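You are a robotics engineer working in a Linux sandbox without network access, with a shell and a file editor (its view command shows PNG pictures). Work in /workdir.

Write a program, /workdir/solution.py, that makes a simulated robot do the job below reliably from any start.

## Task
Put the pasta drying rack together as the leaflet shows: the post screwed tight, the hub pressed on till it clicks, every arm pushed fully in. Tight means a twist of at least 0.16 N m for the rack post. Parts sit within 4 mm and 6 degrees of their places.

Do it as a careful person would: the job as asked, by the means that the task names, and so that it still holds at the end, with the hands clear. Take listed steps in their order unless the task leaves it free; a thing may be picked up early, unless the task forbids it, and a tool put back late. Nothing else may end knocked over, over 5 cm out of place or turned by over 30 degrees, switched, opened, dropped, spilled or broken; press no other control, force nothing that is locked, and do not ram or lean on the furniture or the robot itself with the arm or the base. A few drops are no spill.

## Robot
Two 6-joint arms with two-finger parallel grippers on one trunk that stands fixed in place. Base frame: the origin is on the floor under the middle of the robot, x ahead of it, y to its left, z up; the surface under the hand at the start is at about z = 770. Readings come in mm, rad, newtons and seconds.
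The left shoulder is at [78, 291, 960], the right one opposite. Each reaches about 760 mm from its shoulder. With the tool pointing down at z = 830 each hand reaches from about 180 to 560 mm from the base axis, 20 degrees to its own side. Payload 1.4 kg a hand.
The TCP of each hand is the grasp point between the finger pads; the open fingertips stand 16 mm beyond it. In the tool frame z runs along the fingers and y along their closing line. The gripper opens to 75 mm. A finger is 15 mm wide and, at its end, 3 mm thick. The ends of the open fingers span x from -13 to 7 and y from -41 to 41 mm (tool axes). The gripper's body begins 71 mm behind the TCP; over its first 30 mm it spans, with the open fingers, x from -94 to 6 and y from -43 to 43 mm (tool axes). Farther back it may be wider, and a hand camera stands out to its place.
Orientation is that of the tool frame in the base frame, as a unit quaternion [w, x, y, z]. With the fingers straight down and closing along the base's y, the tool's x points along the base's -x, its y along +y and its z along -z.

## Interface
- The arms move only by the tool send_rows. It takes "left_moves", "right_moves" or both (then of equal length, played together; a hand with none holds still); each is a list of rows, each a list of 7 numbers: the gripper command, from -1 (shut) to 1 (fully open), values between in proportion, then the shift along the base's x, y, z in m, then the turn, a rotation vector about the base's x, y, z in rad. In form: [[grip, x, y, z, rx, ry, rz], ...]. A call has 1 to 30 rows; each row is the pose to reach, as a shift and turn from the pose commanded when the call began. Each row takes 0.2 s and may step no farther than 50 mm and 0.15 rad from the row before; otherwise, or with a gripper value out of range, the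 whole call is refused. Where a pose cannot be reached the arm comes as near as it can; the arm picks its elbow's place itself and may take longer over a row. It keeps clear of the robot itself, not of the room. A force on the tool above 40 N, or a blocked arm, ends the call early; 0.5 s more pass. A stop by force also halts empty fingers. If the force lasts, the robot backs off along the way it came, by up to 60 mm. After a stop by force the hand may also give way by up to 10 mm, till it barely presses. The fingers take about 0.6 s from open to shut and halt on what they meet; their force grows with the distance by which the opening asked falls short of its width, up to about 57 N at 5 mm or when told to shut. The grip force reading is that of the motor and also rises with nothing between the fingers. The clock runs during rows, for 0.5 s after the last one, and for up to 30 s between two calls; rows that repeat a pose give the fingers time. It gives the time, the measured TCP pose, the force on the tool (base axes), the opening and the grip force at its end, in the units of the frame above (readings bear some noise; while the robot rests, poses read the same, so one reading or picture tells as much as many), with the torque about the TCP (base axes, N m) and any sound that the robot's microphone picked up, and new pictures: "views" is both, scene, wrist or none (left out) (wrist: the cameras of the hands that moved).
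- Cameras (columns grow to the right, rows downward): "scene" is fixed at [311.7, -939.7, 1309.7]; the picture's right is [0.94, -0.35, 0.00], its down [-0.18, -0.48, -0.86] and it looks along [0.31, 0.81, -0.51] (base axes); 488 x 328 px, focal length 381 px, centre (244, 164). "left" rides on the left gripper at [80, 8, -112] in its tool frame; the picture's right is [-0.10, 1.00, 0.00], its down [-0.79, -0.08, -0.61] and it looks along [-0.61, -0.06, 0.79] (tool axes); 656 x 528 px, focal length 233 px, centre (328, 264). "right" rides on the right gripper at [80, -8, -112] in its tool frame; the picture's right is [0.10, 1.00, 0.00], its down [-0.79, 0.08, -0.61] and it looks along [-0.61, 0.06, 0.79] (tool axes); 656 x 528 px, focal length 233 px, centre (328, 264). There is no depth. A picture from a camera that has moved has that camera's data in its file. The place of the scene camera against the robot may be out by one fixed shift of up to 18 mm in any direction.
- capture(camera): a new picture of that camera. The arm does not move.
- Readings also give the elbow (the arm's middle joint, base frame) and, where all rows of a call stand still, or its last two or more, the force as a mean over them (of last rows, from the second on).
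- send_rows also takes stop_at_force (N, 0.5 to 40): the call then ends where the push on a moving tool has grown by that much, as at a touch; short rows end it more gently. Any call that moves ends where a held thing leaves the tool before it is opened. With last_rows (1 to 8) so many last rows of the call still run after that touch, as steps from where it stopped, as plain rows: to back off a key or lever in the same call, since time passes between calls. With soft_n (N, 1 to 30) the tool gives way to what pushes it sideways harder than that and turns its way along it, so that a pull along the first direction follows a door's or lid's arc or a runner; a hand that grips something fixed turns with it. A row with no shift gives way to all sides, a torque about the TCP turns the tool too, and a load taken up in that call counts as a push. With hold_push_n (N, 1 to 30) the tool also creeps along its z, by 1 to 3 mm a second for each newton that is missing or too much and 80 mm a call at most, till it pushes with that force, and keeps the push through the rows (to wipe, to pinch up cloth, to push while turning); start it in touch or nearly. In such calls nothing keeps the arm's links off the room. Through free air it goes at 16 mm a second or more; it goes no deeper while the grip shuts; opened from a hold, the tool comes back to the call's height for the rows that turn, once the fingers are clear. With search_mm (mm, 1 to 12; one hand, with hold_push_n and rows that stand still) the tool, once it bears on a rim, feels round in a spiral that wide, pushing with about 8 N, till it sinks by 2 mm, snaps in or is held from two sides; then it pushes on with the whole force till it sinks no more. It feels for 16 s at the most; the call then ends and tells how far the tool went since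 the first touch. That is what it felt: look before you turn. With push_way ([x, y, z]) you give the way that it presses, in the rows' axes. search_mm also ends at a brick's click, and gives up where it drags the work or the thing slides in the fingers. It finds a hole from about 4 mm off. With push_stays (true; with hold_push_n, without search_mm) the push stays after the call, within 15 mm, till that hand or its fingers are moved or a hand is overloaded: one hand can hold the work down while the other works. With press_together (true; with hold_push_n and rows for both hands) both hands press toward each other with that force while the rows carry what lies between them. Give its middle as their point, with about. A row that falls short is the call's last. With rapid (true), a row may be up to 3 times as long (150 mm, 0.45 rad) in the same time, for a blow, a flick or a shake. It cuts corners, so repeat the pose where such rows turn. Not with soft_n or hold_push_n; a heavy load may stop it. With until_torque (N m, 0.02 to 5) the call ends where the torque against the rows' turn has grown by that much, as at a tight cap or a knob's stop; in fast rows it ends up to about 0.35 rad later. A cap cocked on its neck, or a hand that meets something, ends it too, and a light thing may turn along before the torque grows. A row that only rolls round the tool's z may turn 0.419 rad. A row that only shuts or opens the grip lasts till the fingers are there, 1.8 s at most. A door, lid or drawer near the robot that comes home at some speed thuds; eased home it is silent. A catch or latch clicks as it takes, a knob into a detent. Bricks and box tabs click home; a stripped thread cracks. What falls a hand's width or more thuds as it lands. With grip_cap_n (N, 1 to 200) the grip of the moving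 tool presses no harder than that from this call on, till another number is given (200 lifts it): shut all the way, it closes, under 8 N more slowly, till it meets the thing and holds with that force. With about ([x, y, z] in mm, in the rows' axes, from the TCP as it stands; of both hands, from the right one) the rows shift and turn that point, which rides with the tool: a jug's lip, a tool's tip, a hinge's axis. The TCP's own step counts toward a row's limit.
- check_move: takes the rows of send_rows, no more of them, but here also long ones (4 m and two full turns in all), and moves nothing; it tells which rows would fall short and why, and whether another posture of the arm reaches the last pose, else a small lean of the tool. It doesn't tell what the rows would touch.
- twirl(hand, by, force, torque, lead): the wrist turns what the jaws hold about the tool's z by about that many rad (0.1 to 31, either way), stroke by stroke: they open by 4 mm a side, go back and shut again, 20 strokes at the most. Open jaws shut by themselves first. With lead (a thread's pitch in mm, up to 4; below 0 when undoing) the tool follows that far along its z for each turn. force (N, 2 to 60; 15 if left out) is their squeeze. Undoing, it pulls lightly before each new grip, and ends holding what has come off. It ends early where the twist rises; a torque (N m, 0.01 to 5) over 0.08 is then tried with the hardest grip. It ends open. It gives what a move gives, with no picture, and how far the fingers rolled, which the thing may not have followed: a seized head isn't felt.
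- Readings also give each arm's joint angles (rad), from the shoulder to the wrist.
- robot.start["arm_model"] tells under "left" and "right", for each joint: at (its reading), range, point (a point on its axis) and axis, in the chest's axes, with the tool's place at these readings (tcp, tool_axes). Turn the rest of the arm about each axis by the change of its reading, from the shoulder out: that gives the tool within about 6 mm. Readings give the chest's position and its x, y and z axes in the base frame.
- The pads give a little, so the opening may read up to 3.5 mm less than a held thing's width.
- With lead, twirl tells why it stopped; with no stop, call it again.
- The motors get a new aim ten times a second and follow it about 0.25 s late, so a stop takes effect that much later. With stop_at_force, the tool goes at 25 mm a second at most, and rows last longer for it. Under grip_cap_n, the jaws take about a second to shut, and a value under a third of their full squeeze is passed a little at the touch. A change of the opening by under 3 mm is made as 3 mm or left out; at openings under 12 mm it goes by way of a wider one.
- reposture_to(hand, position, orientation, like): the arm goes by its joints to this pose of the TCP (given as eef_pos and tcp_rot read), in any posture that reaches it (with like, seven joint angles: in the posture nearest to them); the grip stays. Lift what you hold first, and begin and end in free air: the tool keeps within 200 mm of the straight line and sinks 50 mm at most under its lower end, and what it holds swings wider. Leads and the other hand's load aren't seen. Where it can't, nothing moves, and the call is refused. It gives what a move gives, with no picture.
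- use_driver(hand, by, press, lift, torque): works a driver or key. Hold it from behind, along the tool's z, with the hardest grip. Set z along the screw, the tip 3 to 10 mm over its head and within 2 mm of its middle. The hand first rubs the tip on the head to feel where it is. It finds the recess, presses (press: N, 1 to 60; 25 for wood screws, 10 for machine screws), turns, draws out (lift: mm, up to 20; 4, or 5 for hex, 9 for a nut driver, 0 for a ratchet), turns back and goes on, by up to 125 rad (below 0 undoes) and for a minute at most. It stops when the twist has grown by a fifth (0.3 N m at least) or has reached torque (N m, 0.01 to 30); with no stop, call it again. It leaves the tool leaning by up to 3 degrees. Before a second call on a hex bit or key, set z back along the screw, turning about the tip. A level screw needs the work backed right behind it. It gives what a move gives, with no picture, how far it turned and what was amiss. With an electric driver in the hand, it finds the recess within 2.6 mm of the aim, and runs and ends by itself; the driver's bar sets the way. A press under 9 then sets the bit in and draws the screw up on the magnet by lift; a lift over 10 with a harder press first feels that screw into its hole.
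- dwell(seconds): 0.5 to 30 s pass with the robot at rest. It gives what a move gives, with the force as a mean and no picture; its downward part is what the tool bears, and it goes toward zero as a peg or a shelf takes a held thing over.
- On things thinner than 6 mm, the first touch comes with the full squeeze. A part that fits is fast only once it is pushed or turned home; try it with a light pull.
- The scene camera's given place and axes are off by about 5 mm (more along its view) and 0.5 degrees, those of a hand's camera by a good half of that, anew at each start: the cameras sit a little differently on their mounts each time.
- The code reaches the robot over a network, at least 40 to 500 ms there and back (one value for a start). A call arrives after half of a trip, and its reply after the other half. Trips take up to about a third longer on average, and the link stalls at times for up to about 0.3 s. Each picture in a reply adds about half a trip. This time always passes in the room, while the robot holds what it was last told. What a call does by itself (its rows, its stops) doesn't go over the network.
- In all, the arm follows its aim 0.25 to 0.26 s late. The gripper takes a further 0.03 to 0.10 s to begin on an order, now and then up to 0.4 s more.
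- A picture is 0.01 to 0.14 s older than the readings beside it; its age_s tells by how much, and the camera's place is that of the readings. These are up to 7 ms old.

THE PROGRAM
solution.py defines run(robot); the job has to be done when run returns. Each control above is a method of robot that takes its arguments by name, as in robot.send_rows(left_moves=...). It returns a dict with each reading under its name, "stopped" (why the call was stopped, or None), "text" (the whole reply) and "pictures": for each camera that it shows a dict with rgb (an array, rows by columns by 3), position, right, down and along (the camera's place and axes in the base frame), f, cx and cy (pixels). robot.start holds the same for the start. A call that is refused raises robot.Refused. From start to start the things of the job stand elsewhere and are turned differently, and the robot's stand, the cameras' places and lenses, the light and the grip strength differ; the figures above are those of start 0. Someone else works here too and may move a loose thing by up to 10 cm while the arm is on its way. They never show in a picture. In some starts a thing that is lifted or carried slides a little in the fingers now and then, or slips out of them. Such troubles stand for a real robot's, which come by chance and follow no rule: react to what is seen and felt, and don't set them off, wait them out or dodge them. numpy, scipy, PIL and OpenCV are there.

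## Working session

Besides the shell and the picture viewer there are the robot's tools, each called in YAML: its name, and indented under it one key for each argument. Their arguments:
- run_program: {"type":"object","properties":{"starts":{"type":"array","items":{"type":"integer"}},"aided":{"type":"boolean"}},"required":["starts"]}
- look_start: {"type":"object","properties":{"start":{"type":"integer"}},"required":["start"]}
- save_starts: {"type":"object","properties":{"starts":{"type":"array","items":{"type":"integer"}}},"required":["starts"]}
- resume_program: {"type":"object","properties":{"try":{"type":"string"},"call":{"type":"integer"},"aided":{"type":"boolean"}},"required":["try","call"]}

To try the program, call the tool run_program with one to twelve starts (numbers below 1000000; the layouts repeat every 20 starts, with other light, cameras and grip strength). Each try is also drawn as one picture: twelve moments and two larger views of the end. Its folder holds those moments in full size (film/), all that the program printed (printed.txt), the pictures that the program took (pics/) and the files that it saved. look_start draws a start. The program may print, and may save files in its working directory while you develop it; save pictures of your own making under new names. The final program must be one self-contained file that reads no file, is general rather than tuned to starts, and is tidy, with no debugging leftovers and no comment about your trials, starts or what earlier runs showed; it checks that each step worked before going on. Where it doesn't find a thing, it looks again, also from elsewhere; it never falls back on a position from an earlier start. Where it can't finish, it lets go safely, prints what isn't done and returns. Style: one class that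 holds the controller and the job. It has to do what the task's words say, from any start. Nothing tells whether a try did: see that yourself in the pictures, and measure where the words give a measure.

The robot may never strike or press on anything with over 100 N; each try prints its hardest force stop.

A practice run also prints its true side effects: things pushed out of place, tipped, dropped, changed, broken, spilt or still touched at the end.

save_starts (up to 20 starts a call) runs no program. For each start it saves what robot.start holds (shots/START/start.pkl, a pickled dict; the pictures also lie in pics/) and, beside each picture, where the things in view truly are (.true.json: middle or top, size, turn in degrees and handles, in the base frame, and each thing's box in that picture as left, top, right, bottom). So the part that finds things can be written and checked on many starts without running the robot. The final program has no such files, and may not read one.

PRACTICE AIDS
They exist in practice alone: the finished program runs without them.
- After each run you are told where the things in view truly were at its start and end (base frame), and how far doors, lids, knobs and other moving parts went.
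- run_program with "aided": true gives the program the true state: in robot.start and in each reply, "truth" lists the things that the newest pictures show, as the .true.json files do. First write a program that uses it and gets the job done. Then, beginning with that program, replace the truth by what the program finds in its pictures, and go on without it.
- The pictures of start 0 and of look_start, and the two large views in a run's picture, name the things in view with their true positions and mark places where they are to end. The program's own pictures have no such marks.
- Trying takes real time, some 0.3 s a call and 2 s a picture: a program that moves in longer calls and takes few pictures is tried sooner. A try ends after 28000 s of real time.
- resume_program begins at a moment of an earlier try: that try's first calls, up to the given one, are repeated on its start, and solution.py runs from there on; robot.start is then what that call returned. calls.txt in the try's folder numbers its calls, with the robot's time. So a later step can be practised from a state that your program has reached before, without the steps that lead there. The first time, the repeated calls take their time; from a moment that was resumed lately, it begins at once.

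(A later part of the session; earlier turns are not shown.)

```bash
cd /workdir && cmp solution.py tmp/final_046.py && ls runs/046_start73 && for d in runs/046_*; do echo "$d: $(tr '\n' ' ' < $d/printed.txt) | snap $(grep -ci 'snap' $d/calls.txt) crack $(grep -ci crack $d/calls.txt) thud $(grep -ci thud $d/calls.txt) blocked $(grep -ci blocked $d/calls.txt) left $(grep -ci 'left the\|slip' $d/calls.txt)"; done; head -5 runs/046_start73/calls.txt
```

```text
calls.txt
film
film.png
pics
printed.txt
solution.py
runs/046_start73: The rack is put together.  | snap 0 crack 0 thud 0 blocked 0 left 0
runs/046_start75: The rack is put together.  | snap 0 crack 0 thud 0 blocked 0 left 0
runs/046_start77: Setback: an arm is not straight and fully in. The rack is put together.  | snap 0 crack 0 thud 0 blocked 0 left 0
runs/046_start78: The rack is put together.  | snap 0 crack 0 thud 0 blocked 0 left 0
runs/046_start80: The rack is put together.  | snap 0 crack 0 thud 0 blocked 0 left 0
runs/046_start81: The rack is put together.  | snap 0 crack 0 thud 0 blocked 0 left 0
runs/046_start82: The rack is put together.  | snap 0 crack 0 thud 0 blocked 0 left 0
runs/046_start83: The rack is put together.  | snap 0 crack 0 thud 0 blocked 0 left 0
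runs/046_start84: The rack is put together.  | snap 0 crack 0 thud 0 blocked 0 left 0
runs/046_start85: The rack is put together.  | snap 0 crack 0 thud 0 blocked 0 left 0
runs/046_start87: The rack is put together.  | snap 0 crack 0 thud 0 blocked 0 left 0
runs/046_start89: The rack is put together.  | snap 0 crack 0 thud 0 blocked 0 left 0
1 0.9 s reposture_to
2 1.8 s reposture_to
3 5.3 s send_rows
4 6.2 s send_rows
5 9.8 s send_rows
```

View /workdir/runs/046_start77/film.png

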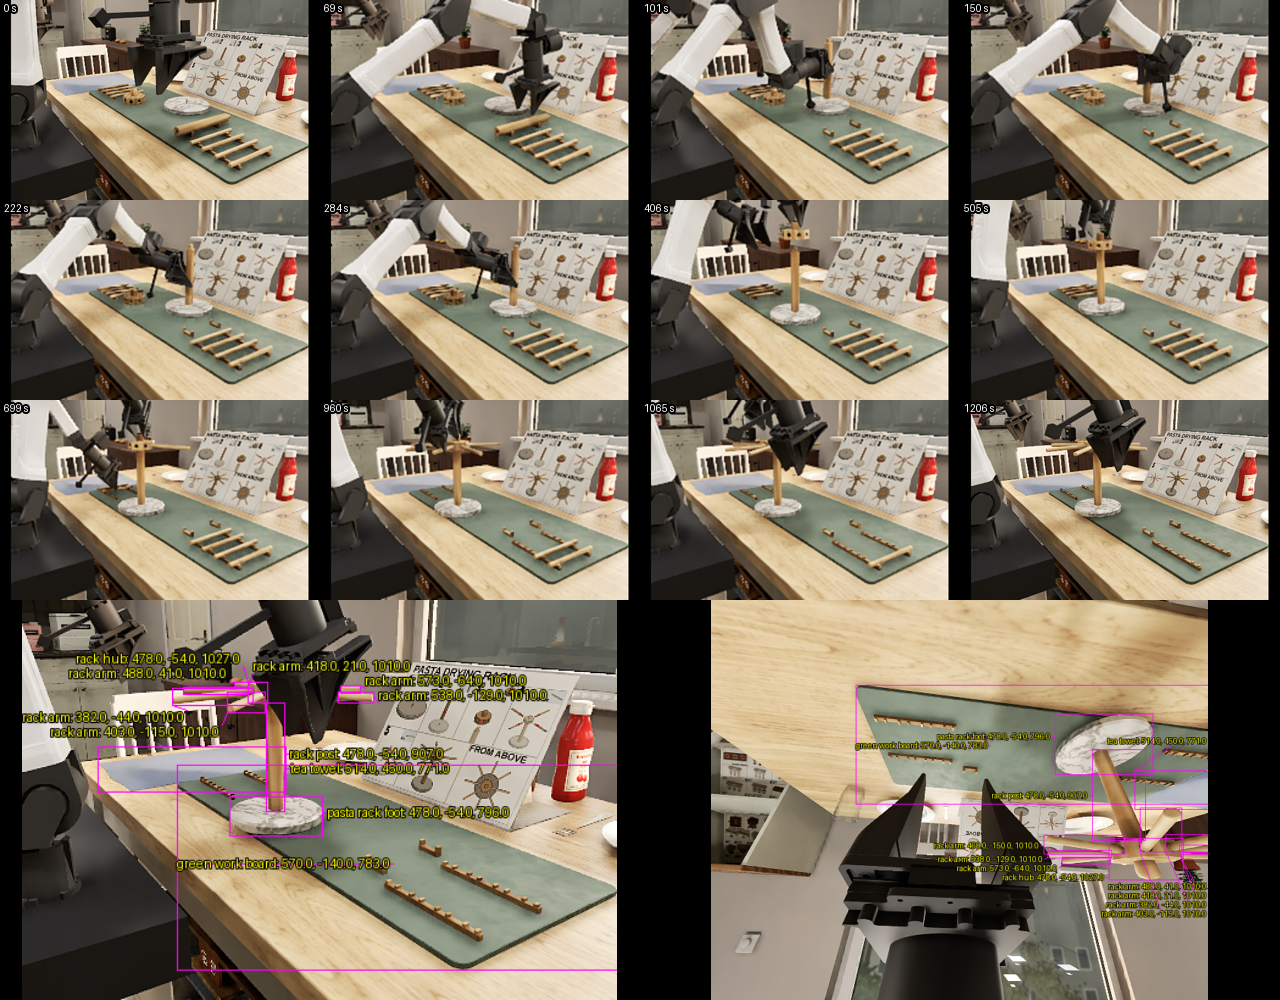

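run_program:
  starts: [106,108,110,111,112,114,116,119,523,777,1234,98765]

```text
start 106: the program ran to its end; ended at 1245 s after 590 calls; force stops 0; side effects: none; picture: runs/047_start106/film.png
truly, at the start (base frame, mm): rack arm middle [520.0, 109.0, 793.0], turned -90.0 degrees; rack arm middle [520.0, -391.0, 793.0], turned -90.0 degrees; rack arm middle [520.0, 154.0, 793.0], turned -90.0 degrees; rack arm middle [520.0, -436.0, 793.0], turned -90.0 degrees; rack arm middle [520.0, 199.0, 793.0], turned -90.0 degrees; rack arm middle [520.0, -481.0, 793.0], turned -90.0 degrees; rack arm middle [520.0, 244.0, 793.0], turned -90.0 degrees; rack arm middle [520.0, -526.0, 793.0], turned -90.0 degrees; rack post middle [553.0, -327.0, 801.0], turned -90.0 degrees; rack hub middle [510.0, 32.0, 806.0], turned -90.0 degrees; tea towel middle [514.0, 450.0, 771.0], its own corners [[719.0, 292.0, 771.0], [721.0, 593.0, 771.0], [318.0, 602.0, 771.0], [316.0, 300.0, 771.0]], 100% lying open
truly, at the end (base frame, mm): rack arm middle [459.0, -157.0, 1010.0], turned -10.0 degrees; rack arm middle [531.0, -142.0, 1010.0], turned 35.0 degrees; rack arm middle [571.0, -82.0, 1010.0], turned 80.0 degrees; rack arm middle [556.0, -9.0, 1010.0], turned 125.0 degrees; rack arm middle [496.0, 32.0, 1010.0], turned 170.0 degrees; rack arm middle [423.0, 17.0, 1010.0], turned -145.0 degrees; rack arm middle [383.0, -44.0, 1010.0], turned -100.0 degrees; rack arm middle [397.0, -116.0, 1010.0], turned -55.0 degrees; rack post middle [477.0, -63.0, 907.0], turned -97.0 degrees; rack hub middle [477.0, -63.0, 1027.0], turned -147.0 degrees; tea towel middle [514.0, 450.0, 771.0], its own corners [[719.0, 292.0, 771.0], [721.0, 593.0, 771.0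], [318.0, 602.0, 771.0], [316.0, 300.0, 771.0]], 100% lying open; green work board middle [569.0, -139.0, 783.0], turned -90.0 degrees; pasta rack foot middle [477.0, -63.0, 796.0], turned -120.0 degrees
The rack is put together.

start 108: the program ran to its end; ended at 1294 s after 579 calls; force stops 0; side effects: none; picture: runs/047_start108/film.png
truly, at the start (base frame, mm): rack arm middle [520.0, 109.0, 793.0], turned -90.0 degrees; rack arm middle [520.0, -391.0, 793.0], turned -90.0 degrees; rack arm middle [520.0, 154.0, 793.0], turned -90.0 degrees; rack arm middle [520.0, -436.0, 793.0], turned -90.0 degrees; rack arm middle [520.0, 199.0, 793.0], turned -90.0 degrees; rack arm middle [520.0, -481.0, 793.0], turned -90.0 degrees; rack arm middle [520.0, 244.0, 793.0], turned -90.0 degrees; rack arm middle [520.0, -526.0, 793.0], turned -90.0 degrees; rack post middle [553.0, -327.0, 801.0], turned -90.0 degrees; rack hub middle [510.0, 32.0, 806.0], turned -90.0 degrees; tea towel middle [514.0, 450.0, 771.0], its own corners [[719.0, 292.0, 771.0], [721.0, 593.0, 771.0], [318.0, 602.0, 771.0], [316.0, 300.0, 771.0]], 100% lying open
truly, at the end (base frame, mm): rack arm middle [471.0, -160.0, 1010.0], turned -1.0 degrees; rack arm middle [540.0, -135.0, 1010.0], turned 43.0 degrees; rack arm middle [572.0, -70.0, 1010.0], turned 87.0 degrees; rack arm middle [548.0, 0.0, 1010.0], turned 133.0 degrees; rack arm middle [482.0, 32.0, 1010.0], turned 178.0 degrees; rack arm middle [412.0, 8.0, 1010.0], turned -137.0 degrees; rack arm middle [380.0, -58.0, 1010.0], turned -92.0 degrees; rack arm middle [404.0, -127.0, 1010.0], turned -47.0 degrees; rack post middle [476.0, -63.0, 907.0], turned -167.0 degrees; rack hub middle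 [476.0, -63.0, 1027.0], turned 175.0 degrees; tea towel middle [514.0, 450.0, 771.0], its own corners [[719.0, 292.0, 771.0], [721.0, 593.0, 771.0], [318.0, 602.0, 771.0], [316.0, 300.0, 771.0]], 100% lying open; pasta rack foot middle [476.0, -63.0, 796.0], turned 169.0 degrees; green work board middle [570.0, -139.0, 783.0], turned -90.0 degrees
The rack is put together.

start 110: the program ran to its end; ended at 1222 s after 604 calls; force stops 0; side effects: none; picture: runs/047_start110/film.png
truly, at the start (base frame, mm): rack arm middle [520.0, 109.0, 793.0], turned -90.0 degrees; rack arm middle [520.0, -391.0, 793.0], turned -90.0 degrees; rack arm middle [520.0, 154.0, 793.0], turned -90.0 degrees; rack arm middle [520.0, -436.0, 793.0], turned -90.0 degrees; rack arm middle [520.0, 199.0, 793.0], turned -90.0 degrees; rack arm middle [520.0, -481.0, 793.0], turned -90.0 degrees; rack arm middle [520.0, 244.0, 793.0], turned -90.0 degrees; rack arm middle [520.0, -526.0, 793.0], turned -90.0 degrees; rack post middle [553.0, -327.0, 801.0], turned -90.0 degrees; rack hub middle [510.0, 32.0, 806.0], turned -90.0 degrees; tea towel middle [514.0, 450.0, 771.0], its own corners [[719.0, 292.0, 771.0], [722.0, 593.0, 771.0], [319.0, 602.0, 771.0], [316.0, 300.0, 771.0]], 100% lying open
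truly, at the end (base frame, mm): rack arm middle [470.0, -153.0, 1010.0], turned -3.0 degrees; rack arm middle [540.0, -131.0, 1010.0], turned 42.0 degrees; rack arm middle [574.0, -66.0, 1010.0], turned 86.0 degrees; rack arm middle [551.0, 4.0, 1010.0], turned 132.0 degrees; rack arm middle [485.0, 38.0, 1010.0], turned 176.0 degrees; rack arm middle [415.0, 15.0, 1010.0], turned -139.0 degrees; rack arm middle [382.0, -50.0, 1010.0], turned -94.0 degrees; rack arm middle [405.0, -120.0, 1010.0], turned -49.0 degrees; rack post middle [478.0, -58.0, 907.0], turned 118.0 degrees; rack hub middle [478.0, -58.0, 1027.0], turned 130.0 degrees; tea towel middle [514.0, 450.0, 771.0], its own corners [[719.0, 292.0, 771.0], [722.0, 593.0, 771.0], [319.0, 602.0, 771.0], [316.0, 300.0, 771.0]], 100% lying open; green work board middle [569.0, -139.0, 783.0], turned -90.0 degrees; pasta rack foot middle [478.0, -58.0, 796.0], turned 95.0 degrees
truly, parts that move: pepper mill top turns from 0 (shut) to 360 (open) degrees: 0 at the start, 0 to 0 on the way, 0 at the end
The rack is put together.

start 111: the program ran to its end; ended at 1151 s after 584 calls; force stops 0; side effects: none; picture: runs/047_start111/film.png
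truly, at the start (base frame, mm): rack arm middle [520.0, 109.0, 793.0], turned -90.0 degrees; rack arm middle [520.0, -391.0, 793.0], turned -90.0 degrees; rack arm middle [520.0, 154.0, 793.0], turned -90.0 degrees; rack arm middle [520.0, -436.0, 793.0], turned -90.0 degrees; rack arm middle [520.0, 199.0, 793.0], turned -90.0 degrees; rack arm middle [520.0, -481.0, 793.0], turned -90.0 degrees; rack arm middle [520.0, 244.0, 793.0], turned -90.0 degrees; rack arm middle [520.0, -526.0, 793.0], turned -90.0 degrees; rack post middle [553.0, -327.0, 801.0], turned -90.0 degrees; rack hub middle [510.0, 32.0, 806.0], turned -90.0 degrees; tea towel middle [514.0, 450.0, 771.0], its own corners [[719.0, 292.0, 771.0], [721.0, 593.0, 771.0], [318.0, 602.0, 771.0], [316.0, 300.0, 771.0]], 100% lying open
truly, at the end (base frame, mm): rack arm middle [479.0, -156.0, 1010.0], turned -1.0 degrees; rack arm middle [547.0, -131.0, 1010.0], turned 44.0 degrees; rack arm middle [579.0, -65.0, 1010.0], turned 88.0 degrees; rack arm middle [554.0, 5.0, 1010.0], turned 134.0 degrees; rack arm middle [488.0, 36.0, 1010.0], turned 178.0 degrees; rack arm middle [419.0, 12.0, 1010.0], turned -137.0 degrees; rack arm middle [387.0, -56.0, 1010.0], turned -91.0 degrees; rack arm middle [412.0, -124.0, 1010.0], turned -47.0 degrees; rack post middle [483.0, -60.0, 907.0], turned 164.0 degrees; rack hub middle [483.0, -60.0, 1027.0], turned 131.0 degrees; tea towel middle [514.0, 450.0, 771.0], its own corners [[719.0, 292.0, 771.0], [721.0, 593.0, 771.0], [318.0, 602.0, 771.0], [316.0, 300.0, 771.0]], 100% lying open; green work board middle [570.0, -139.0, 783.0], turned -90.0 degrees; pasta rack foot middle [483.0, -60.0, 796.0], turned 138.0 degrees
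truly, parts that move: pepper mill top turns from 0 (shut) to 360 (open) degrees: 0 at the start, 0 to 0 on the way, 0 at the end
The rack is put together.

start 112: the program ran to its end; ended at 1309 s after 603 calls; force stops 0; side effects: none; picture: runs/047_start112/film.png
truly, at the start (base frame, mm): rack arm middle [520.0, 109.0, 793.0], turned -90.0 degrees; rack arm middle [520.0, -391.0, 793.0], turned -90.0 degrees; rack arm middle [520.0, 154.0, 793.0], turned -90.0 degrees; rack arm middle [520.0, -436.0, 793.0], turned -90.0 degrees; rack arm middle [520.0, 199.0, 793.0], turned -90.0 degrees; rack arm middle [520.0, -481.0, 793.0], turned -90.0 degrees; rack arm middle [520.0, 244.0, 793.0], turned -90.0 degrees; rack arm middle [520.0, -526.0, 793.0], turned -90.0 degrees; rack post middle [553.0, -327.0, 801.0], turned -90.0 degrees; rack hub middle [510.0, 32.0, 806.0], turned -90.0 degrees; tea towel middle [514.0, 450.0, 771.0], its own corners [[719.0, 292.0, 771.0], [722.0, 593.0, 771.0], [319.0, 602.0, 771.0], [316.0, 300.0, 771.0]], 100% lying open
truly, at the end (base frame, mm): rack arm middle [472.0, -151.0, 1010.0], turned -2.0 degrees; rack arm middle [542.0, -127.0, 1010.0], turned 43.0 degrees; rack arm middle [574.0, -61.0, 1010.0], turned 87.0 degrees; rack arm middle [551.0, 8.0, 1010.0], turned 132.0 degrees; rack arm middle [486.0, 41.0, 1010.0], turned 177.0 degrees; rack arm middle [415.0, 17.0, 1010.0], turned -138.0 degrees; rack arm middle [383.0, -48.0, 1010.0], turned -93.0 degrees; rack arm middle [406.0, -118.0, 1010.0], turned -48.0 degrees; rack post middle [478.0, -55.0, 907.0], turned -63.0 degrees; rack hub middle [478.0, -55.0, 1027.0], turned 130.0 degrees; tea towel middle [514.0, 450.0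, 771.0], its own corners [[719.0, 292.0, 771.0], [722.0, 593.0, 771.0], [319.0, 602.0, 771.0], [316.0, 300.0, 771.0]], 100% lying open; green work board middle [569.0, -139.0, 783.0], turned -90.0 degrees; pasta rack foot middle [478.0, -55.0, 796.0], turned -87.0 degrees
truly, parts that move: tomato ketchup bottle flip lid turns from 0 (shut) to 150 (open) degrees: -0 at the start, -0 to -0 on the way, -0 at the end
The rack is put together.

start 114: the program ran to its end; ended at 1174 s after 561 calls; force stops 0; side effects: none; picture: runs/047_start114/film.png
truly, at the start (base frame, mm): rack arm middle [520.0, 109.0, 793.0], turned -90.0 degrees; rack arm middle [520.0, -391.0, 793.0], turned -90.0 degrees; rack arm middle [520.0, 154.0, 793.0], turned -90.0 degrees; rack arm middle [520.0, -436.0, 793.0], turned -90.0 degrees; rack arm middle [520.0, 199.0, 793.0], turned -90.0 degrees; rack arm middle [520.0, -481.0, 793.0], turned -90.0 degrees; rack arm middle [520.0, 244.0, 793.0], turned -90.0 degrees; rack arm middle [520.0, -526.0, 793.0], turned -90.0 degrees; rack post middle [553.0, -327.0, 801.0], turned -90.0 degrees; rack hub middle [510.0, 32.0, 806.0], turned -90.0 degrees; tea towel middle [514.0, 450.0, 771.0], its own corners [[719.0, 292.0, 771.0], [721.0, 593.0, 771.0], [318.0, 602.0, 771.0], [316.0, 300.0, 771.0]], 100% lying open
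truly, at the end (base frame, mm): rack arm middle [478.0, -156.0, 1010.0], turned 0.0 degrees; rack arm middle [546.0, -130.0, 1010.0], turned 44.0 degrees; rack arm middle [576.0, -64.0, 1010.0], turned 89.0 degrees; rack arm middle [550.0, 5.0, 1010.0], turned 134.0 degrees; rack arm middle [483.0, 35.0, 1010.0], turned 179.0 degrees; rack arm middle [414.0, 9.0, 1010.0], turned -135.0 degrees; rack arm middle [384.0, -57.0, 1010.0], turned -91.0 degrees; rack arm middle [411.0, -126.0, 1010.0], turned -45.0 degrees; rack post middle [480.0, -60.0, 907.0], turned -92.0 degrees; rack hub middle [480.0, -60.0, 1027.0], turned 133.0 degrees; tea towel middle [514.0, 450.0, 771.0], its own corners [[719.0, 292.0, 771.0], [721.0, 593.0, 771.0], [318.0, 602.0, 771.0], [316.0, 300.0, 771.0]], 100% lying open; green work board middle [570.0, -139.0, 783.0], turned -90.0 degrees; pasta rack foot middle [480.0, -60.0, 796.0], turned -115.0 degrees
truly, parts that move: pepper mill top turns from 0 (shut) to 360 (open) degrees: -0 at the start, -0 to -0 on the way, -0 at the end
The rack is put together.

start 116: the program ran to its end; ended at 1262 s after 569 calls; force stops 0; side effects: none; picture: runs/047_start116/film.png
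truly, at the start (base frame, mm): rack arm middle [520.0, 109.0, 793.0], turned -90.0 degrees; rack arm middle [520.0, -391.0, 793.0], turned -90.0 degrees; rack arm middle [520.0, 154.0, 793.0], turned -90.0 degrees; rack arm middle [520.0, -436.0, 793.0], turned -90.0 degrees; rack arm middle [520.0, 199.0, 793.0], turned -90.0 degrees; rack arm middle [520.0, -481.0, 793.0], turned -90.0 degrees; rack arm middle [520.0, 244.0, 793.0], turned -90.0 degrees; rack arm middle [520.0, -526.0, 793.0], turned -90.0 degrees; rack post middle [553.0, -327.0, 801.0], turned -90.0 degrees; rack hub middle [510.0, 32.0, 806.0], turned -90.0 degrees; tea towel middle [514.0, 450.0, 771.0], its own corners [[719.0, 292.0, 771.0], [722.0, 593.0, 771.0], [319.0, 602.0, 771.0], [316.0, 300.0, 771.0]], 100% lying open
truly, at the end (base frame, mm): rack arm middle [470.0, -156.0, 1010.0], turned -4.0 degrees; rack arm middle [540.0, -135.0, 1010.0], turned 41.0 degrees; rack arm middle [575.0, -70.0, 1010.0], turned 86.0 degrees; rack arm middle [553.0, 1.0, 1010.0], turned 131.0 degrees; rack arm middle [488.0, 35.0, 1010.0], turned 175.0 degrees; rack arm middle [417.0, 13.0, 1010.0], turned -139.0 degrees; rack arm middle [383.0, -52.0, 1010.0], turned -94.0 degrees; rack arm middle [406.0, -122.0, 1010.0], turned -49.0 degrees; rack post middle [479.0, -61.0, 907.0], turned -118.0 degrees; rack hub middle [479.0, -61.0, 1027.0], turned 129.0 degrees; tea towel middle [514.0, 450.0, 771.0], its own corners [[719.0, 292.0, 771.0], [722.0, 593.0, 771.0], [319.0, 602.0, 771.0], [316.0, 300.0, 771.0]], 100% lying open; green work board middle [569.0, -139.0, 783.0], turned -90.0 degrees; pasta rack foot middle [479.0, -61.0, 796.0], turned -142.0 degrees
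The rack is put together.

start 119: the program ran to its end; ended at 1524 s after 732 calls; force stops 0; side effects: none; picture: runs/047_start119/film.png
truly, at the start (base frame, mm): rack arm middle [520.0, 109.0, 793.0], turned -90.0 degrees; rack arm middle [520.0, -391.0, 793.0], turned -90.0 degrees; rack arm middle [520.0, 154.0, 793.0], turned -90.0 degrees; rack arm middle [520.0, -436.0, 793.0], turned -90.0 degrees; rack arm middle [520.0, 199.0, 793.0], turned -90.0 degrees; rack arm middle [520.0, -481.0, 793.0], turned -90.0 degrees; rack arm middle [520.0, 244.0, 793.0], turned -90.0 degrees; rack arm middle [520.0, -526.0, 793.0], turned -90.0 degrees; rack post middle [553.0, -327.0, 801.0], turned -90.0 degrees; rack hub middle [510.0, 32.0, 806.0], turned -90.0 degrees; tea towel middle [514.0, 450.0, 771.0], its own corners [[719.0, 292.0, 771.0], [721.0, 593.0, 771.0], [318.0, 602.0, 771.0], [316.0, 300.0, 771.0]], 100% lying open
truly, at the end (base frame, mm): rack arm middle [469.0, -158.0, 1010.0], turned 1.0 degrees; rack arm middle [536.0, -129.0, 1010.0], turned 47.0 degrees; rack arm middle [564.0, -61.0, 1010.0], turned 92.0 degrees; rack arm middle [534.0, 7.0, 1010.0], turned 137.0 degrees; rack arm middle [467.0, 35.0, 1010.0], turned -179.0 degrees; rack arm middle [399.0, 5.0, 1010.0], turned -133.0 degrees; rack arm middle [371.0, -63.0, 1010.0], turned -88.0 degrees; rack arm middle [401.0, -130.0, 1010.0], turned -43.0 degrees; rack post middle [468.0, -62.0, 907.0], turned -125.0 degrees; rack hub middle [468.0, -62.0, 1027.0], turned 135.0 degrees; tea towel middle [514.0, 450.0, 771.0], its own corners [[719.0, 292.0, 771.0], [721.0, 593.0, 771.0], [318.0, 602.0, 771.0], [316.0, 300.0, 771.0]], 100% lying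 open; pasta rack foot middle [468.0, -62.0, 796.0], turned -148.0 degrees; green work board middle [569.0, -139.0, 783.0], turned -90.0 degrees
truly, parts that move: pepper mill top turns from 0 (shut) to 360 (open) degrees: 0 at the start, 0 to 0 on the way, 0 at the end; tomato ketchup bottle flip lid turns from 0 (shut) to 150 (open) degrees: -0 at the start, -0 to -0 on the way, -0 at the end
Setback: the post does not go into its seat.
The rack is put together.

start 523: the program ran to its end; ended at 1588 s after 777 calls; force stops 0; side effects: none; picture: runs/047_start523/film.png
truly, at the start (base frame, mm): rack arm middle [520.0, 109.0, 793.0], turned -90.0 degrees; rack arm middle [520.0, -391.0, 793.0], turned -90.0 degrees; rack arm middle [520.0, 154.0, 793.0], turned -90.0 degrees; rack arm middle [520.0, -436.0, 793.0], turned -90.0 degrees; rack arm middle [520.0, 199.0, 793.0], turned -90.0 degrees; rack arm middle [520.0, -481.0, 793.0], turned -90.0 degrees; rack arm middle [520.0, 244.0, 793.0], turned -90.0 degrees; rack arm middle [520.0, -526.0, 793.0], turned -90.0 degrees; rack post middle [553.0, -327.0, 801.0], turned -90.0 degrees; rack hub middle [510.0, 32.0, 806.0], turned -90.0 degrees; tea towel middle [514.0, 450.0, 771.0], its own corners [[719.0, 292.0, 771.0], [722.0, 593.0, 771.0], [319.0, 602.0, 771.0], [316.0, 300.0, 771.0]], 100% lying open
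truly, at the end (base frame, mm): rack arm middle [478.0, -156.0, 1010.0], turned 3.0 degrees; rack arm middle [544.0, -125.0, 1010.0], turned 47.0 degrees; rack arm middle [571.0, -57.0, 1010.0], turned 92.0 degrees; rack arm middle [541.0, 11.0, 1010.0], turned 138.0 degrees; rack arm middle [474.0, 37.0, 1010.0], turned -178.0 degrees; rack arm middle [407.0, 8.0, 1010.0], turned -133.0 degrees; rack arm middle [379.0, -61.0, 1010.0], turned -88.0 degrees; rack arm middle [409.0, -128.0, 1010.0], turned -43.0 degrees; rack post middle [475.0, -59.0, 907.0], turned 12.0 degrees; rack hub middle [475.0, -59.0, 1027.0], turned 135.0 degrees; tea towel middle [514.0, 450.0, 771.0], its own corners [[719.0, 292.0, 771.0], [722.0, 593.0, 771.0], [319.0, 602.0, 771.0], [316.0, 300.0, 771.0]], 100% lying open; green work board middle [569.0, -139.0, 783.0], turned -90.0 degrees; pasta rack foot middle [475.0, -59.0, 796.0], turned -11.0 degrees
truly, parts that move: pepper mill top turns from 0 (shut) to 360 (open) degrees: -0 at the start, -0 to -0 on the way, -0 at the end
Setback: the rack does not turn as it should.
Setback: the rack does not turn as it should.
The rack is put together.

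start 777: the program ran to its end; ended at 1709 s after 863 calls; force stops 0; side effects: none; picture: runs/047_start777/film.png
truly, at the start (base frame, mm): rack arm middle [520.0, 109.0, 793.0], turned -90.0 degrees; rack arm middle [520.0, -391.0, 793.0], turned -90.0 degrees; rack arm middle [520.0, 154.0, 793.0], turned -90.0 degrees; rack arm middle [520.0, -436.0, 793.0], turned -90.0 degrees; rack arm middle [520.0, 199.0, 793.0], turned -90.0 degrees; rack arm middle [520.0, -481.0, 793.0], turned -90.0 degrees; rack arm middle [520.0, 244.0, 793.0], turned -90.0 degrees; rack arm middle [520.0, -526.0, 793.0], turned -90.0 degrees; rack post middle [553.0, -327.0, 801.0], turned -90.0 degrees; rack hub middle [510.0, 32.0, 806.0], turned -90.0 degrees; tea towel middle [514.0, 450.0, 771.0], its own corners [[719.0, 292.0, 771.0], [722.0, 593.0, 771.0], [319.0, 602.0, 771.0], [316.0, 300.0, 771.0]], 100% lying open
truly, at the end (base frame, mm): rack arm middle [520.0, 110.0, 793.0], turned -90.0 degrees; rack arm middle [520.0, -390.0, 793.0], turned -90.0 degrees; rack arm middle [520.0, 155.0, 793.0], turned -90.0 degrees; rack arm middle [520.0, -435.0, 793.0], turned -90.0 degrees; rack arm middle [520.0, 200.0, 793.0], turned -90.0 degrees; rack arm middle [520.0, -480.0, 793.0], turned -90.0 degrees; rack arm middle [520.0, 245.0, 793.0], turned -90.0 degrees; rack arm middle [520.0, -525.0, 793.0], turned -90.0 degrees; rack post middle [495.0, -143.0, 907.0], turned 147.0 degrees; rack hub middle [495.0, -143.0, 1027.0], turned -107.0 degrees; tea towel middle [514.0, 450.0, 771.0], its own corners [[719.0, 292.0, 771.0], [722.0, 593.0, 771.0], [319.0, 602.0, 771.0], [316.0, 300.0, 771.0]], 100% lying open; pasta rack foot middle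 [495.0, -143.0, 796.0], turned 124.0 degrees; green work board middle [570.0, -139.0, 783.0], turned -90.0 degrees
truly, parts that move: pepper mill top turns from 0 (shut) to 360 (open) degrees: -0 at the start, -0 to -0 on the way, -0 at the end
Setback: the hub has not clicked home.
Setback: the hub has not clicked home.
Setback: the hub has not clicked home.
Setback: the hub has not clicked home.
Setback: the hub has not clicked home.
Setback: the hub has not clicked home.
Setback: the hub has not clicked home.
Setback: the hub has not clicked home.
Setback: the hub has not clicked home.
Setback: the hub has not clicked home.
Setback: the hub has not clicked home.
Setback: the hub has not clicked home.
Setback: the hub has not clicked home.
Setback: the hub has not clicked home.
Setback: the hub has not clicked home.
Setback: the hub has not clicked home.
Setback: the hub has not clicked home.
Setback: the hub has not clicked home.
Setback: the hub has not clicked home.
Setback: the hub has not clicked home.
Not fitted: hub, arm 1, arm 2, arm 3, arm 4, arm 5, arm 6, arm 7, arm 8.

start 1234: the program ran to its end; ended at 1129 s after 578 calls; force stops 0; side effects: none; picture: runs/047_start1234/film.png
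truly, at the start (base frame, mm): rack arm middle [520.0, 109.0, 793.0], turned -90.0 degrees; rack arm middle [520.0, -391.0, 793.0], turned -90.0 degrees; rack arm middle [520.0, 154.0, 793.0], turned -90.0 degrees; rack arm middle [520.0, -436.0, 793.0], turned -90.0 degrees; rack arm middle [520.0, 199.0, 793.0], turned -90.0 degrees; rack arm middle [520.0, -481.0, 793.0], turned -90.0 degrees; rack arm middle [520.0, 244.0, 793.0], turned -90.0 degrees; rack arm middle [520.0, -526.0, 793.0], turned -90.0 degrees; rack post middle [553.0, -327.0, 801.0], turned -90.0 degrees; rack hub middle [510.0, 32.0, 806.0], turned -90.0 degrees; tea towel middle [514.0, 450.0, 771.0], its own corners [[719.0, 292.0, 771.0], [721.0, 593.0, 771.0], [318.0, 602.0, 771.0], [316.0, 300.0, 771.0]], 100% lying open
truly, at the end (base frame, mm): rack arm middle [476.0, -158.0, 1010.0], turned -2.0 degrees; rack arm middle [545.0, -133.0, 1010.0], turned 44.0 degrees; rack arm middle [576.0, -66.0, 1010.0], turned 89.0 degrees; rack arm middle [550.0, 3.0, 1010.0], turned 134.0 degrees; rack arm middle [484.0, 33.0, 1010.0], turned 178.0 degrees; rack arm middle [415.0, 8.0, 1010.0], turned -136.0 degrees; rack arm middle [384.0, -58.0, 1010.0], turned -92.0 degrees; rack arm middle [409.0, -127.0, 1010.0], turned -46.0 degrees; rack post middle [480.0, -63.0, 907.0], turned -101.0 degrees; rack hub middle [480.0, -63.0, 1027.0], turned 132.0 degrees; tea towel middle [514.0, 450.0, 771.0], its own corners [[719.0, 292.0, 771.0], [721.0, 593.0, 771.0], [318.0, 602.0, 771.0], [316.0, 300.0, 771.0]], 100% lying open; green work board middle [570.0, -139.0, 783.0], turned -90.0 degrees; pasta rack foot middle [480.0, -63.0, 796.0], turned -124.0 degrees
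truly, parts that move: pepper mill top turns from 0 (shut) to 360 (open) degrees: -0 at the start, -0 to -0 on the way, -0 at the end
The rack is put together.

start 98765: the program ran to its end; ended at 1201 s after 594 calls; force stops 0; side effects: none; picture: runs/047_start98765/film.png
truly, at the start (base frame, mm): rack arm middle [520.0, 109.0, 793.0], turned -90.0 degrees; rack arm middle [520.0, -391.0, 793.0], turned -90.0 degrees; rack arm middle [520.0, 154.0, 793.0], turned -90.0 degrees; rack arm middle [520.0, -436.0, 793.0], turned -90.0 degrees; rack arm middle [520.0, 199.0, 793.0], turned -90.0 degrees; rack arm middle [520.0, -481.0, 793.0], turned -90.0 degrees; rack arm middle [520.0, 244.0, 793.0], turned -90.0 degrees; rack arm middle [520.0, -526.0, 793.0], turned -90.0 degrees; rack post middle [553.0, -327.0, 801.0], turned -90.0 degrees; rack hub middle [510.0, 32.0, 806.0], turned -90.0 degrees; tea towel middle [514.0, 450.0, 771.0], its own corners [[719.0, 292.0, 771.0], [721.0, 593.0, 771.0], [318.0, 602.0, 771.0], [316.0, 300.0, 771.0]], 100% lying open
truly, at the end (base frame, mm): rack arm middle [479.0, -151.0, 1010.0], turned 3.0 degrees; rack arm middle [546.0, -120.0, 1010.0], turned 48.0 degrees; rack arm middle [572.0, -52.0, 1010.0], turned 92.0 degrees; rack arm middle [542.0, 15.0, 1010.0], turned 138.0 degrees; rack arm middle [474.0, 41.0, 1010.0], turned -178.0 degrees; rack arm middle [406.0, 11.0, 1010.0], turned -132.0 degrees; rack arm middle [380.0, -58.0, 1010.0], turned -87.0 degrees; rack arm middle [409.0, -124.0, 1010.0], turned -43.0 degrees; rack post middle [476.0, -55.0, 907.0], turned -140.0 degrees; rack hub middle [476.0, -55.0, 1027.0], turned 135.0 degrees; tea towel middle [514.0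, 450.0, 771.0], its own corners [[719.0, 292.0, 771.0], [721.0, 593.0, 771.0], [318.0, 602.0, 771.0], [316.0, 300.0, 771.0]], 100% lying open; green work board middle [569.0, -139.0, 783.0], turned -90.0 degrees; pasta rack foot middle [476.0, -55.0, 796.0], turned -163.0 degrees
The rack is put together.
```

```bash
cd /workdir && cat src/z_dev.py && cat tmp/t_full.py && cat mk.sh && ls src && cat tmp/sub.py
```

```text
# ---------------------------------------------------------------- development harness
import pickle, time, traceback
np.set_printoptions(precision=2, suppress=True, linewidth=220, formatter={'float': lambda v: f'{round(v, 2) + 0:g}'})
STD = ('stops so far', 't:', 'left_', 'right_', 'chest', 'left joints', 'right joints')


import builtins
LOG = None


def print(*a, **k):
    if LOG is None or (a and isinstance(a[0], str) and a[0].startswith(('Setback', 'Not fitted', 'The rack', '!'))):
        builtins.print(*a, **k)
    if LOG is not None:
        builtins.print(*a, **k, file=LOG, flush=True)


def to_file():
    global LOG
    LOG = open('log.txt', 'w')


class Dev(RackBuilder):
    n = 0

    def call(self, control, **a):
        super().call(control, **a)
        self.n += 1
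        o = self.now
        extra = [l for l in o['text'].split('\n') if not l.startswith(STD)]
        if control != 'capture' and (extra or o['stopped']):
            print(('!' if 'thud' in str(extra) or o['stopped'] else '') + f'  [{self.n}] t={o["t"]}', control, str(o['stopped'])[:50], str(extra)[:90])

    def save(self, name):
        pickle.dump({k: v for k, v in self.__dict__.items() if k not in ('robot', 'seen')}, open(name + '.snap', 'wb'))

    @classmethod
    def restore(cls, robot, path):
        s = cls.__new__(cls)
        s.__dict__.update(pickle.load(open(path, 'rb')))
        s.robot = robot
        if robot is not None:
            s.now = robot.start
        for part in s.parts:
            part.kind = KINDS[part.name.split()[0]]
            part.__dict__.setdefault('misses', 0), part.__dict__.setdefault('pushes', 0)
            part.seat = part.seat and next(x for x in [STUD, TENON] + HOLES if x.name == part.seat.name)
        s.__dict__.setdefault('press_place', None)
        for hand in s.hands:
            if not hasattr(hand, 'landing'):
                hand.landing = None
            if not hasattr(hand, 'plumb'):
                hand.shift, c = ZERO, hand.chain
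                hand.plumb = solve(c, tool_frame(c.points[0] + [300, 0, 100], 0.0, np.pi / 2), c.at, c.low, c.high)[0]
            hand.hold = hand.hold and (POST_HOLD if hand.hold.height < 200 else KNOB_HOLD)
        return s

    def calibrate_roughly(self, moments):
        self.moments = moments
        self.save('survey')
        del self.moments
        super().calibrate_roughly(moments)

    def take_stock(self, moment, fallen):
        self.moment = moment
        self.save(f's{self.n:04d}')
        del self.moment
        super().take_stock(moment, fallen)
        print(f'  [{self.n}] stock', ' '.join(f'{p.name[0]}:' + ('lost' if p.lost else ','.join(f'{v:.0f}' for v in self.middle(p))) for p in self.parts))

    def report(self):
        print('level', round(self.level(), 1), 'offsets', [h.offset / DEG for h in self.hands])
        print(' '.join(f'{p.name[0]}:' + ('lost' if p.lost else ','.join(f'{v:.0f}' for v in self.middle(p))) for p in self.parts))

    def next_step(self):
        step = super().next_step()
        if step is None:
            return None

        def logged():
            print(f'== {step.__name__} call {self.n} t {self.now["t"]}', 'rack', None if self.foot.local is None else self.centre())
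            self.save(f'c{self.n:04d}_{step.__name__}')
            try:
                step()
            except RuntimeError:
                print('   ', [f'{f.name}:{f.lineno}' for f in traceback.extract_tb(__import__('sys').exc_info()[2])][1:], 'call', self.n)
                raise
            if step.__name__ == 'survey':
                self.report()
        return logged

    def adjust(self, moments, measured, loose, *a, **k):
        r = super().adjust(moments, measured, loose, *a, **k)
        self.fits.append((r, measured))
        return r

    fits = []

    def shoot(self, *hands):
        m = self.seen = super().shoot(*hands)
        if self.pending:
            self.spec = self.pending
            self.pending = None
            self.save(f'l{self.n:04d}')
        return m

    pending = None

    def look(self, hands, loose, widths=NEAR, measured=None, least=FAINT):
        self.pending = (hands, loose, widths, measured)
        before = [self.pose(p) for p, _ in loose]
        locs = [p.local for p, _ in loose]
        del self.fits[:]
        out = super().look(hands, loose, widths, measured, least)
        txt = ''
        for (p, _), l0 in list(zip(loose, locs))[:3]:
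            m = measured or self.known()
            r = RackBuilder.adjust(self, [self.seen], m, [], (2,), 1e-5) if not out else max([f[0] for f in self.fits if f[1] == m], key=lambda r: r.matched.sum())
            sh = share_found(r, np.array([self.rides_on(q, p) for q in m]))
            d = inverse(l0) @ p.local
            txt += f' {p.name}:{sh:.2f} e{r.ends_matched[m.index(p)]:.0f}/{r.ends_shown[m.index(p)]:.0f} {np.r_[carry(d, p.kind.middle) - p.kind.middle, turn_of(d[:3, :3]) / DEG].round(1)}'
            if p.seat is not None and p.parent is not self.board and self.owner(p.seat) in self.known():
                q = inverse(self.mouth(p.seat)) @ self.pose(p)
                txt += f' AT {q[:3, 3].round(1)} tilt {(q[:2, 2] / DEG).round(1)}'
        print(f'  [{self.n}] look', ''.join(h.name[0] for h in hands), f'x{len(self.fits)}', txt, 'slack', [round(float(np.abs(h.slack).max() / DEG), 1) for h in hands], 'LOST' if out else '')
        return out

    def rethink(self, moment, part, *a):
        del self.fits[:]
        out = super().rethink(moment, part, *a)
        if part in self.arms:
            k = self.rack().index(part)
            print(f'  [{self.n}] home? {part.name} depth {self.depth(part):.1f} skew {self.skew(part):.1f} pushes {part.pushes}', [round(float(r.matched[k] / max(r.shown[k], 1)), 2) for r, _ in self.fits])
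        else:
            print(('!' if out else '') + f'  [{self.n}] mistaken {part.name} {out}', [round(float(np.sum(r.matched - LIKELY * r.shown))) for r, _ in self.fits])
        return out

    def land(self, hand, goal, way, beyond=0.0):
        super().land(hand, goal, way, beyond)
        print(f'  [{self.n}] land', hand.name[0], (self.tool(hand)[:3, 3] - goal[:3, 3] - way * beyond).round(1))

    def push(self, hand, forces):
        out = []
        try:
            for f, d in zip(forces, super().push(hand, forces)):
                out.append(f'{f}:{d:.1f}')
                yield d
        finally:
            print(f'  [{self.n}] push', ' '.join(out))

    def stroke(self, hand, yaw, shift):
        y0, c0 = yaw_of(self.tool(hand)), self.centre()
        tw = super().stroke(hand, yaw, shift)
        print(f'  [{self.n}] stroke {hand.name[0]} {y0 / DEG:.0f}->{yaw / DEG:.0f} got {yaw_of(self.tool(hand)) / DEG:.0f} twist {tw:.2f} shift {shift[:2].round()} moved {(self.centre() - c0)[:2].round()} at {self.centre()[:2].round()}')
        return tw

    def twist(self, hand):
        self.strained = (hand.aim - self.joints(hand)) / DEG
        return super().twist(hand)

MOST_SETBACKS = 8

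def run(robot):
    to_file()
    Dev(robot).run()
#!/bin/bash
# mk.sh [tail.py] : builds rack.py (final form) and dev.py / solution.py (with the harness)
cd /workdir
cat src/[a-y]_*.py > rack.py
cat rack.py src/z_dev.py > devrack.py
cat devrack.py ${1:-/dev/null} > solution.py
a_geo.py
b_shapes.py
c_vis.py
d_arm.py
e_ctl.py
f_see.py
g_job.py
h_run.py
z_dev.py

def sub(path, old, new, count=1):
    path='/workdir/src/'+path
    s=open(path).read()
    assert s.count(old)>=1, (path, old)
    assert count!=1 or s.count(old)==1, (path, old, s.count(old))
    open(path,'w').write(s.replace(old,new))
def between(path, start, end, new):
    path='/workdir/src/'+path
    s=open(path).read()
    i=s.index(start); j=s.index(end,i+1) if end else len(s)
    open(path,'w').write(s[:i]+new+s[j:])
```

View /workdir/runs/047_start777/film.png

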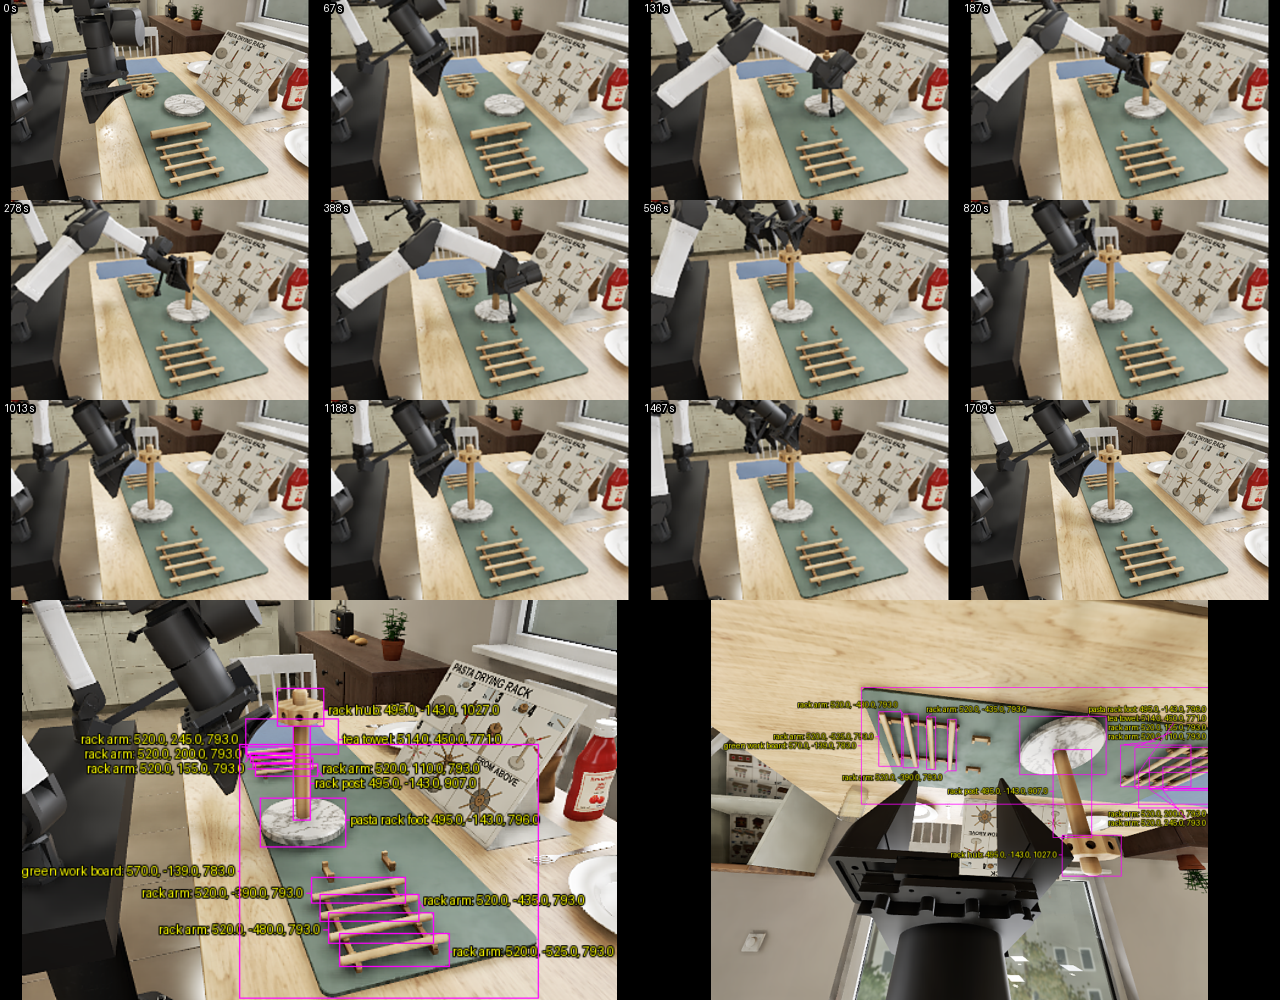

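```bash
cd /workdir && ./mk.sh tmp/t_full.py && tail -5 solution.py
```

```text
MOST_SETBACKS = 8

def run(robot):
    to_file()
    Dev(robot).run()
```

run_program:
  starts: [777,523,119]

```text
start 777: the program ran to its end; ended at 1254 s after 580 calls; force stops 0; side effects: none; picture: runs/048_start777/film.png
truly, at the start (base frame, mm): rack arm middle [520.0, 109.0, 793.0], turned -90.0 degrees; rack arm middle [520.0, -391.0, 793.0], turned -90.0 degrees; rack arm middle [520.0, 154.0, 793.0], turned -90.0 degrees; rack arm middle [520.0, -436.0, 793.0], turned -90.0 degrees; rack arm middle [520.0, 199.0, 793.0], turned -90.0 degrees; rack arm middle [520.0, -481.0, 793.0], turned -90.0 degrees; rack arm middle [520.0, 244.0, 793.0], turned -90.0 degrees; rack arm middle [520.0, -526.0, 793.0], turned -90.0 degrees; rack post middle [553.0, -327.0, 801.0], turned -90.0 degrees; rack hub middle [510.0, 32.0, 806.0], turned -90.0 degrees; tea towel middle [514.0, 450.0, 771.0], its own corners [[719.0, 292.0, 771.0], [722.0, 593.0, 771.0], [319.0, 602.0, 771.0], [316.0, 300.0, 771.0]], 100% lying open
truly, at the end (base frame, mm): rack arm middle [469.0, -153.0, 1010.0], turned -4.0 degrees; rack arm middle [539.0, -131.0, 1010.0], turned 41.0 degrees; rack arm middle [573.0, -66.0, 1010.0], turned 86.0 degrees; rack arm middle [551.0, 5.0, 1010.0], turned 132.0 degrees; rack arm middle [486.0, 38.0, 1010.0], turned 176.0 degrees; rack arm middle [415.0, 16.0, 1010.0], turned -139.0 degrees; rack arm middle [382.0, -49.0, 1010.0], turned -94.0 degrees; rack arm middle [404.0, -119.0, 1010.0], turned -49.0 degrees; rack post middle [478.0, -57.0, 907.0], turned 19.0 degrees; rack hub middle [478.0, -57.0, 1027.0], turned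 129.0 degrees; tea towel middle [514.0, 450.0, 771.0], its own corners [[719.0, 292.0, 771.0], [722.0, 593.0, 771.0], [319.0, 602.0, 771.0], [316.0, 300.0, 771.0]], 100% lying open; green work board middle [570.0, -139.0, 783.0], turned -90.0 degrees; pasta rack foot middle [478.0, -57.0, 796.0], turned -4.0 degrees
truly, parts that move: pepper mill top turns from 0 (shut) to 360 (open) degrees: -0 at the start, -0 to -0 on the way, -0 at the end
The rack is put together.

start 523: the program ran to its end; ended at 1231 s after 582 calls; force stops 0; side effects: none; picture: runs/048_start523/film.png
truly, at the start (base frame, mm): rack arm middle [520.0, 109.0, 793.0], turned -90.0 degrees; rack arm middle [520.0, -391.0, 793.0], turned -90.0 degrees; rack arm middle [520.0, 154.0, 793.0], turned -90.0 degrees; rack arm middle [520.0, -436.0, 793.0], turned -90.0 degrees; rack arm middle [520.0, 199.0, 793.0], turned -90.0 degrees; rack arm middle [520.0, -481.0, 793.0], turned -90.0 degrees; rack arm middle [520.0, 244.0, 793.0], turned -90.0 degrees; rack arm middle [520.0, -526.0, 793.0], turned -90.0 degrees; rack post middle [553.0, -327.0, 801.0], turned -90.0 degrees; rack hub middle [510.0, 32.0, 806.0], turned -90.0 degrees; tea towel middle [514.0, 450.0, 771.0], its own corners [[719.0, 292.0, 771.0], [722.0, 593.0, 771.0], [319.0, 602.0, 771.0], [316.0, 300.0, 771.0]], 100% lying open
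truly, at the end (base frame, mm): rack arm middle [461.0, -149.0, 1010.0], turned -9.0 degrees; rack arm middle [532.0, -133.0, 1010.0], turned 36.0 degrees; rack arm middle [571.0, -71.0, 1010.0], turned 81.0 degrees; rack arm middle [555.0, 1.0, 1010.0], turned 127.0 degrees; rack arm middle [492.0, 40.0, 1010.0], turned 172.0 degrees; rack arm middle [420.0, 23.0, 1010.0], turned -143.0 degrees; rack arm middle [382.0, -39.0, 1010.0], turned -99.0 degrees; rack arm middle [399.0, -110.0, 1010.0], turned -53.0 degrees; rack post middle [477.0, -55.0, 907.0], turned -143.0 degrees; rack hub middle [477.0, -55.0, 1027.0], turned 125.0 degrees; tea towel middle [514.0, 450.0, 771.0], its own corners [[719.0, 292.0, 771.0], [722.0, 593.0, 771.0], [319.0, 602.0, 771.0], [316.0, 300.0, 771.0]], 100% lying open; green work board middle [569.0, -140.0, 783.0], turned -90.0 degrees; pasta rack foot middle [477.0, -55.0, 796.0], turned -166.0 degrees
truly, parts that move: pepper mill top turns from 0 (shut) to 360 (open) degrees: -0 at the start, -0 to -0 on the way, -0 at the end
The rack is put together.

start 119: the program ran to its end; ended at 1591 s after 752 calls; force stops 0; side effects: none; picture: runs/048_start119/film.png
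truly, at the start (base frame, mm): rack arm middle [520.0, 109.0, 793.0], turned -90.0 degrees; rack arm middle [520.0, -391.0, 793.0], turned -90.0 degrees; rack arm middle [520.0, 154.0, 793.0], turned -90.0 degrees; rack arm middle [520.0, -436.0, 793.0], turned -90.0 degrees; rack arm middle [520.0, 199.0, 793.0], turned -90.0 degrees; rack arm middle [520.0, -481.0, 793.0], turned -90.0 degrees; rack arm middle [520.0, 244.0, 793.0], turned -90.0 degrees; rack arm middle [520.0, -526.0, 793.0], turned -90.0 degrees; rack post middle [553.0, -327.0, 801.0], turned -90.0 degrees; rack hub middle [510.0, 32.0, 806.0], turned -90.0 degrees; tea towel middle [514.0, 450.0, 771.0], its own corners [[719.0, 292.0, 771.0], [721.0, 593.0, 771.0], [318.0, 602.0, 771.0], [316.0, 300.0, 771.0]], 100% lying open
truly, at the end (base frame, mm): rack arm middle [464.0, -154.0, 1010.0], turned -7.0 degrees; rack arm middle [535.0, -136.0, 1010.0], turned 38.0 degrees; rack arm middle [573.0, -74.0, 1010.0], turned 82.0 degrees; rack arm middle [556.0, -1.0, 1010.0], turned 128.0 degrees; rack arm middle [493.0, 36.0, 1010.0], turned 172.0 degrees; rack arm middle [422.0, 19.0, 1010.0], turned -143.0 degrees; rack arm middle [384.0, -43.0, 1010.0], turned -98.0 degrees; rack arm middle [401.0, -115.0, 1010.0], turned -53.0 degrees; rack post middle [479.0, -58.0, 907.0], turned -36.0 degrees; rack hub middle [479.0, -58.0, 1027.0], turned 125.0 degrees; tea towel middle [514.0, 450.0, 771.0], its own corners [[719.0, 292.0, 771.0], [721.0, 593.0, 771.0], [318.0, 602.0, 771.0], [316.0, 300.0, 771.0]], 100% lying open; green work board middle [569.0, -139.0, 783.0], turned -90.0 degrees; pasta rack foot middle [479.0, -58.0, 796.0], turned -60.0 degrees
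truly, parts that move: pepper mill top turns from 0 (shut) to 360 (open) degrees: 0 at the start, 0 to 0 on the way, 0 at the end; tomato ketchup bottle flip lid turns from 0 (shut) to 150 (open) degrees: -0 at the start, -0 to -0 on the way, -0 at the end
!  [36] t=110.9 send_rows stopped in row 2 (right hand): the arm was blocked ['stopped in row 2 (right hand): the arm was blocked; the commanded pose is now the measur
!  [45] t=126.5 send_rows stopped in row 2 (right hand): the arm was blocked ['stopped in row 2 (right hand): the arm was blocked; the commanded pose is now the measur
!  [54] t=142.0 send_rows stopped in row 2 (right hand): the arm was blocked ['stopped in row 2 (right hand): the arm was blocked; the commanded pose is now the measur
!  [64] t=158.5 send_rows stopped in row 2 (right hand): the arm was blocked ['stopped in row 2 (right hand): the arm was blocked; the commanded pose is now the measur
Setback: the hub is not seen where it should be.
!  [550] mistaken foot True [78, 13, 14, 44, 77]
!  [627] mistaken foot True [68, 81, 88, 100, 85]
!  [667] mistaken foot True [68, 93, 92, 107, 129]
Setback: the rack does not turn as it should.
The rack is put together.
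```

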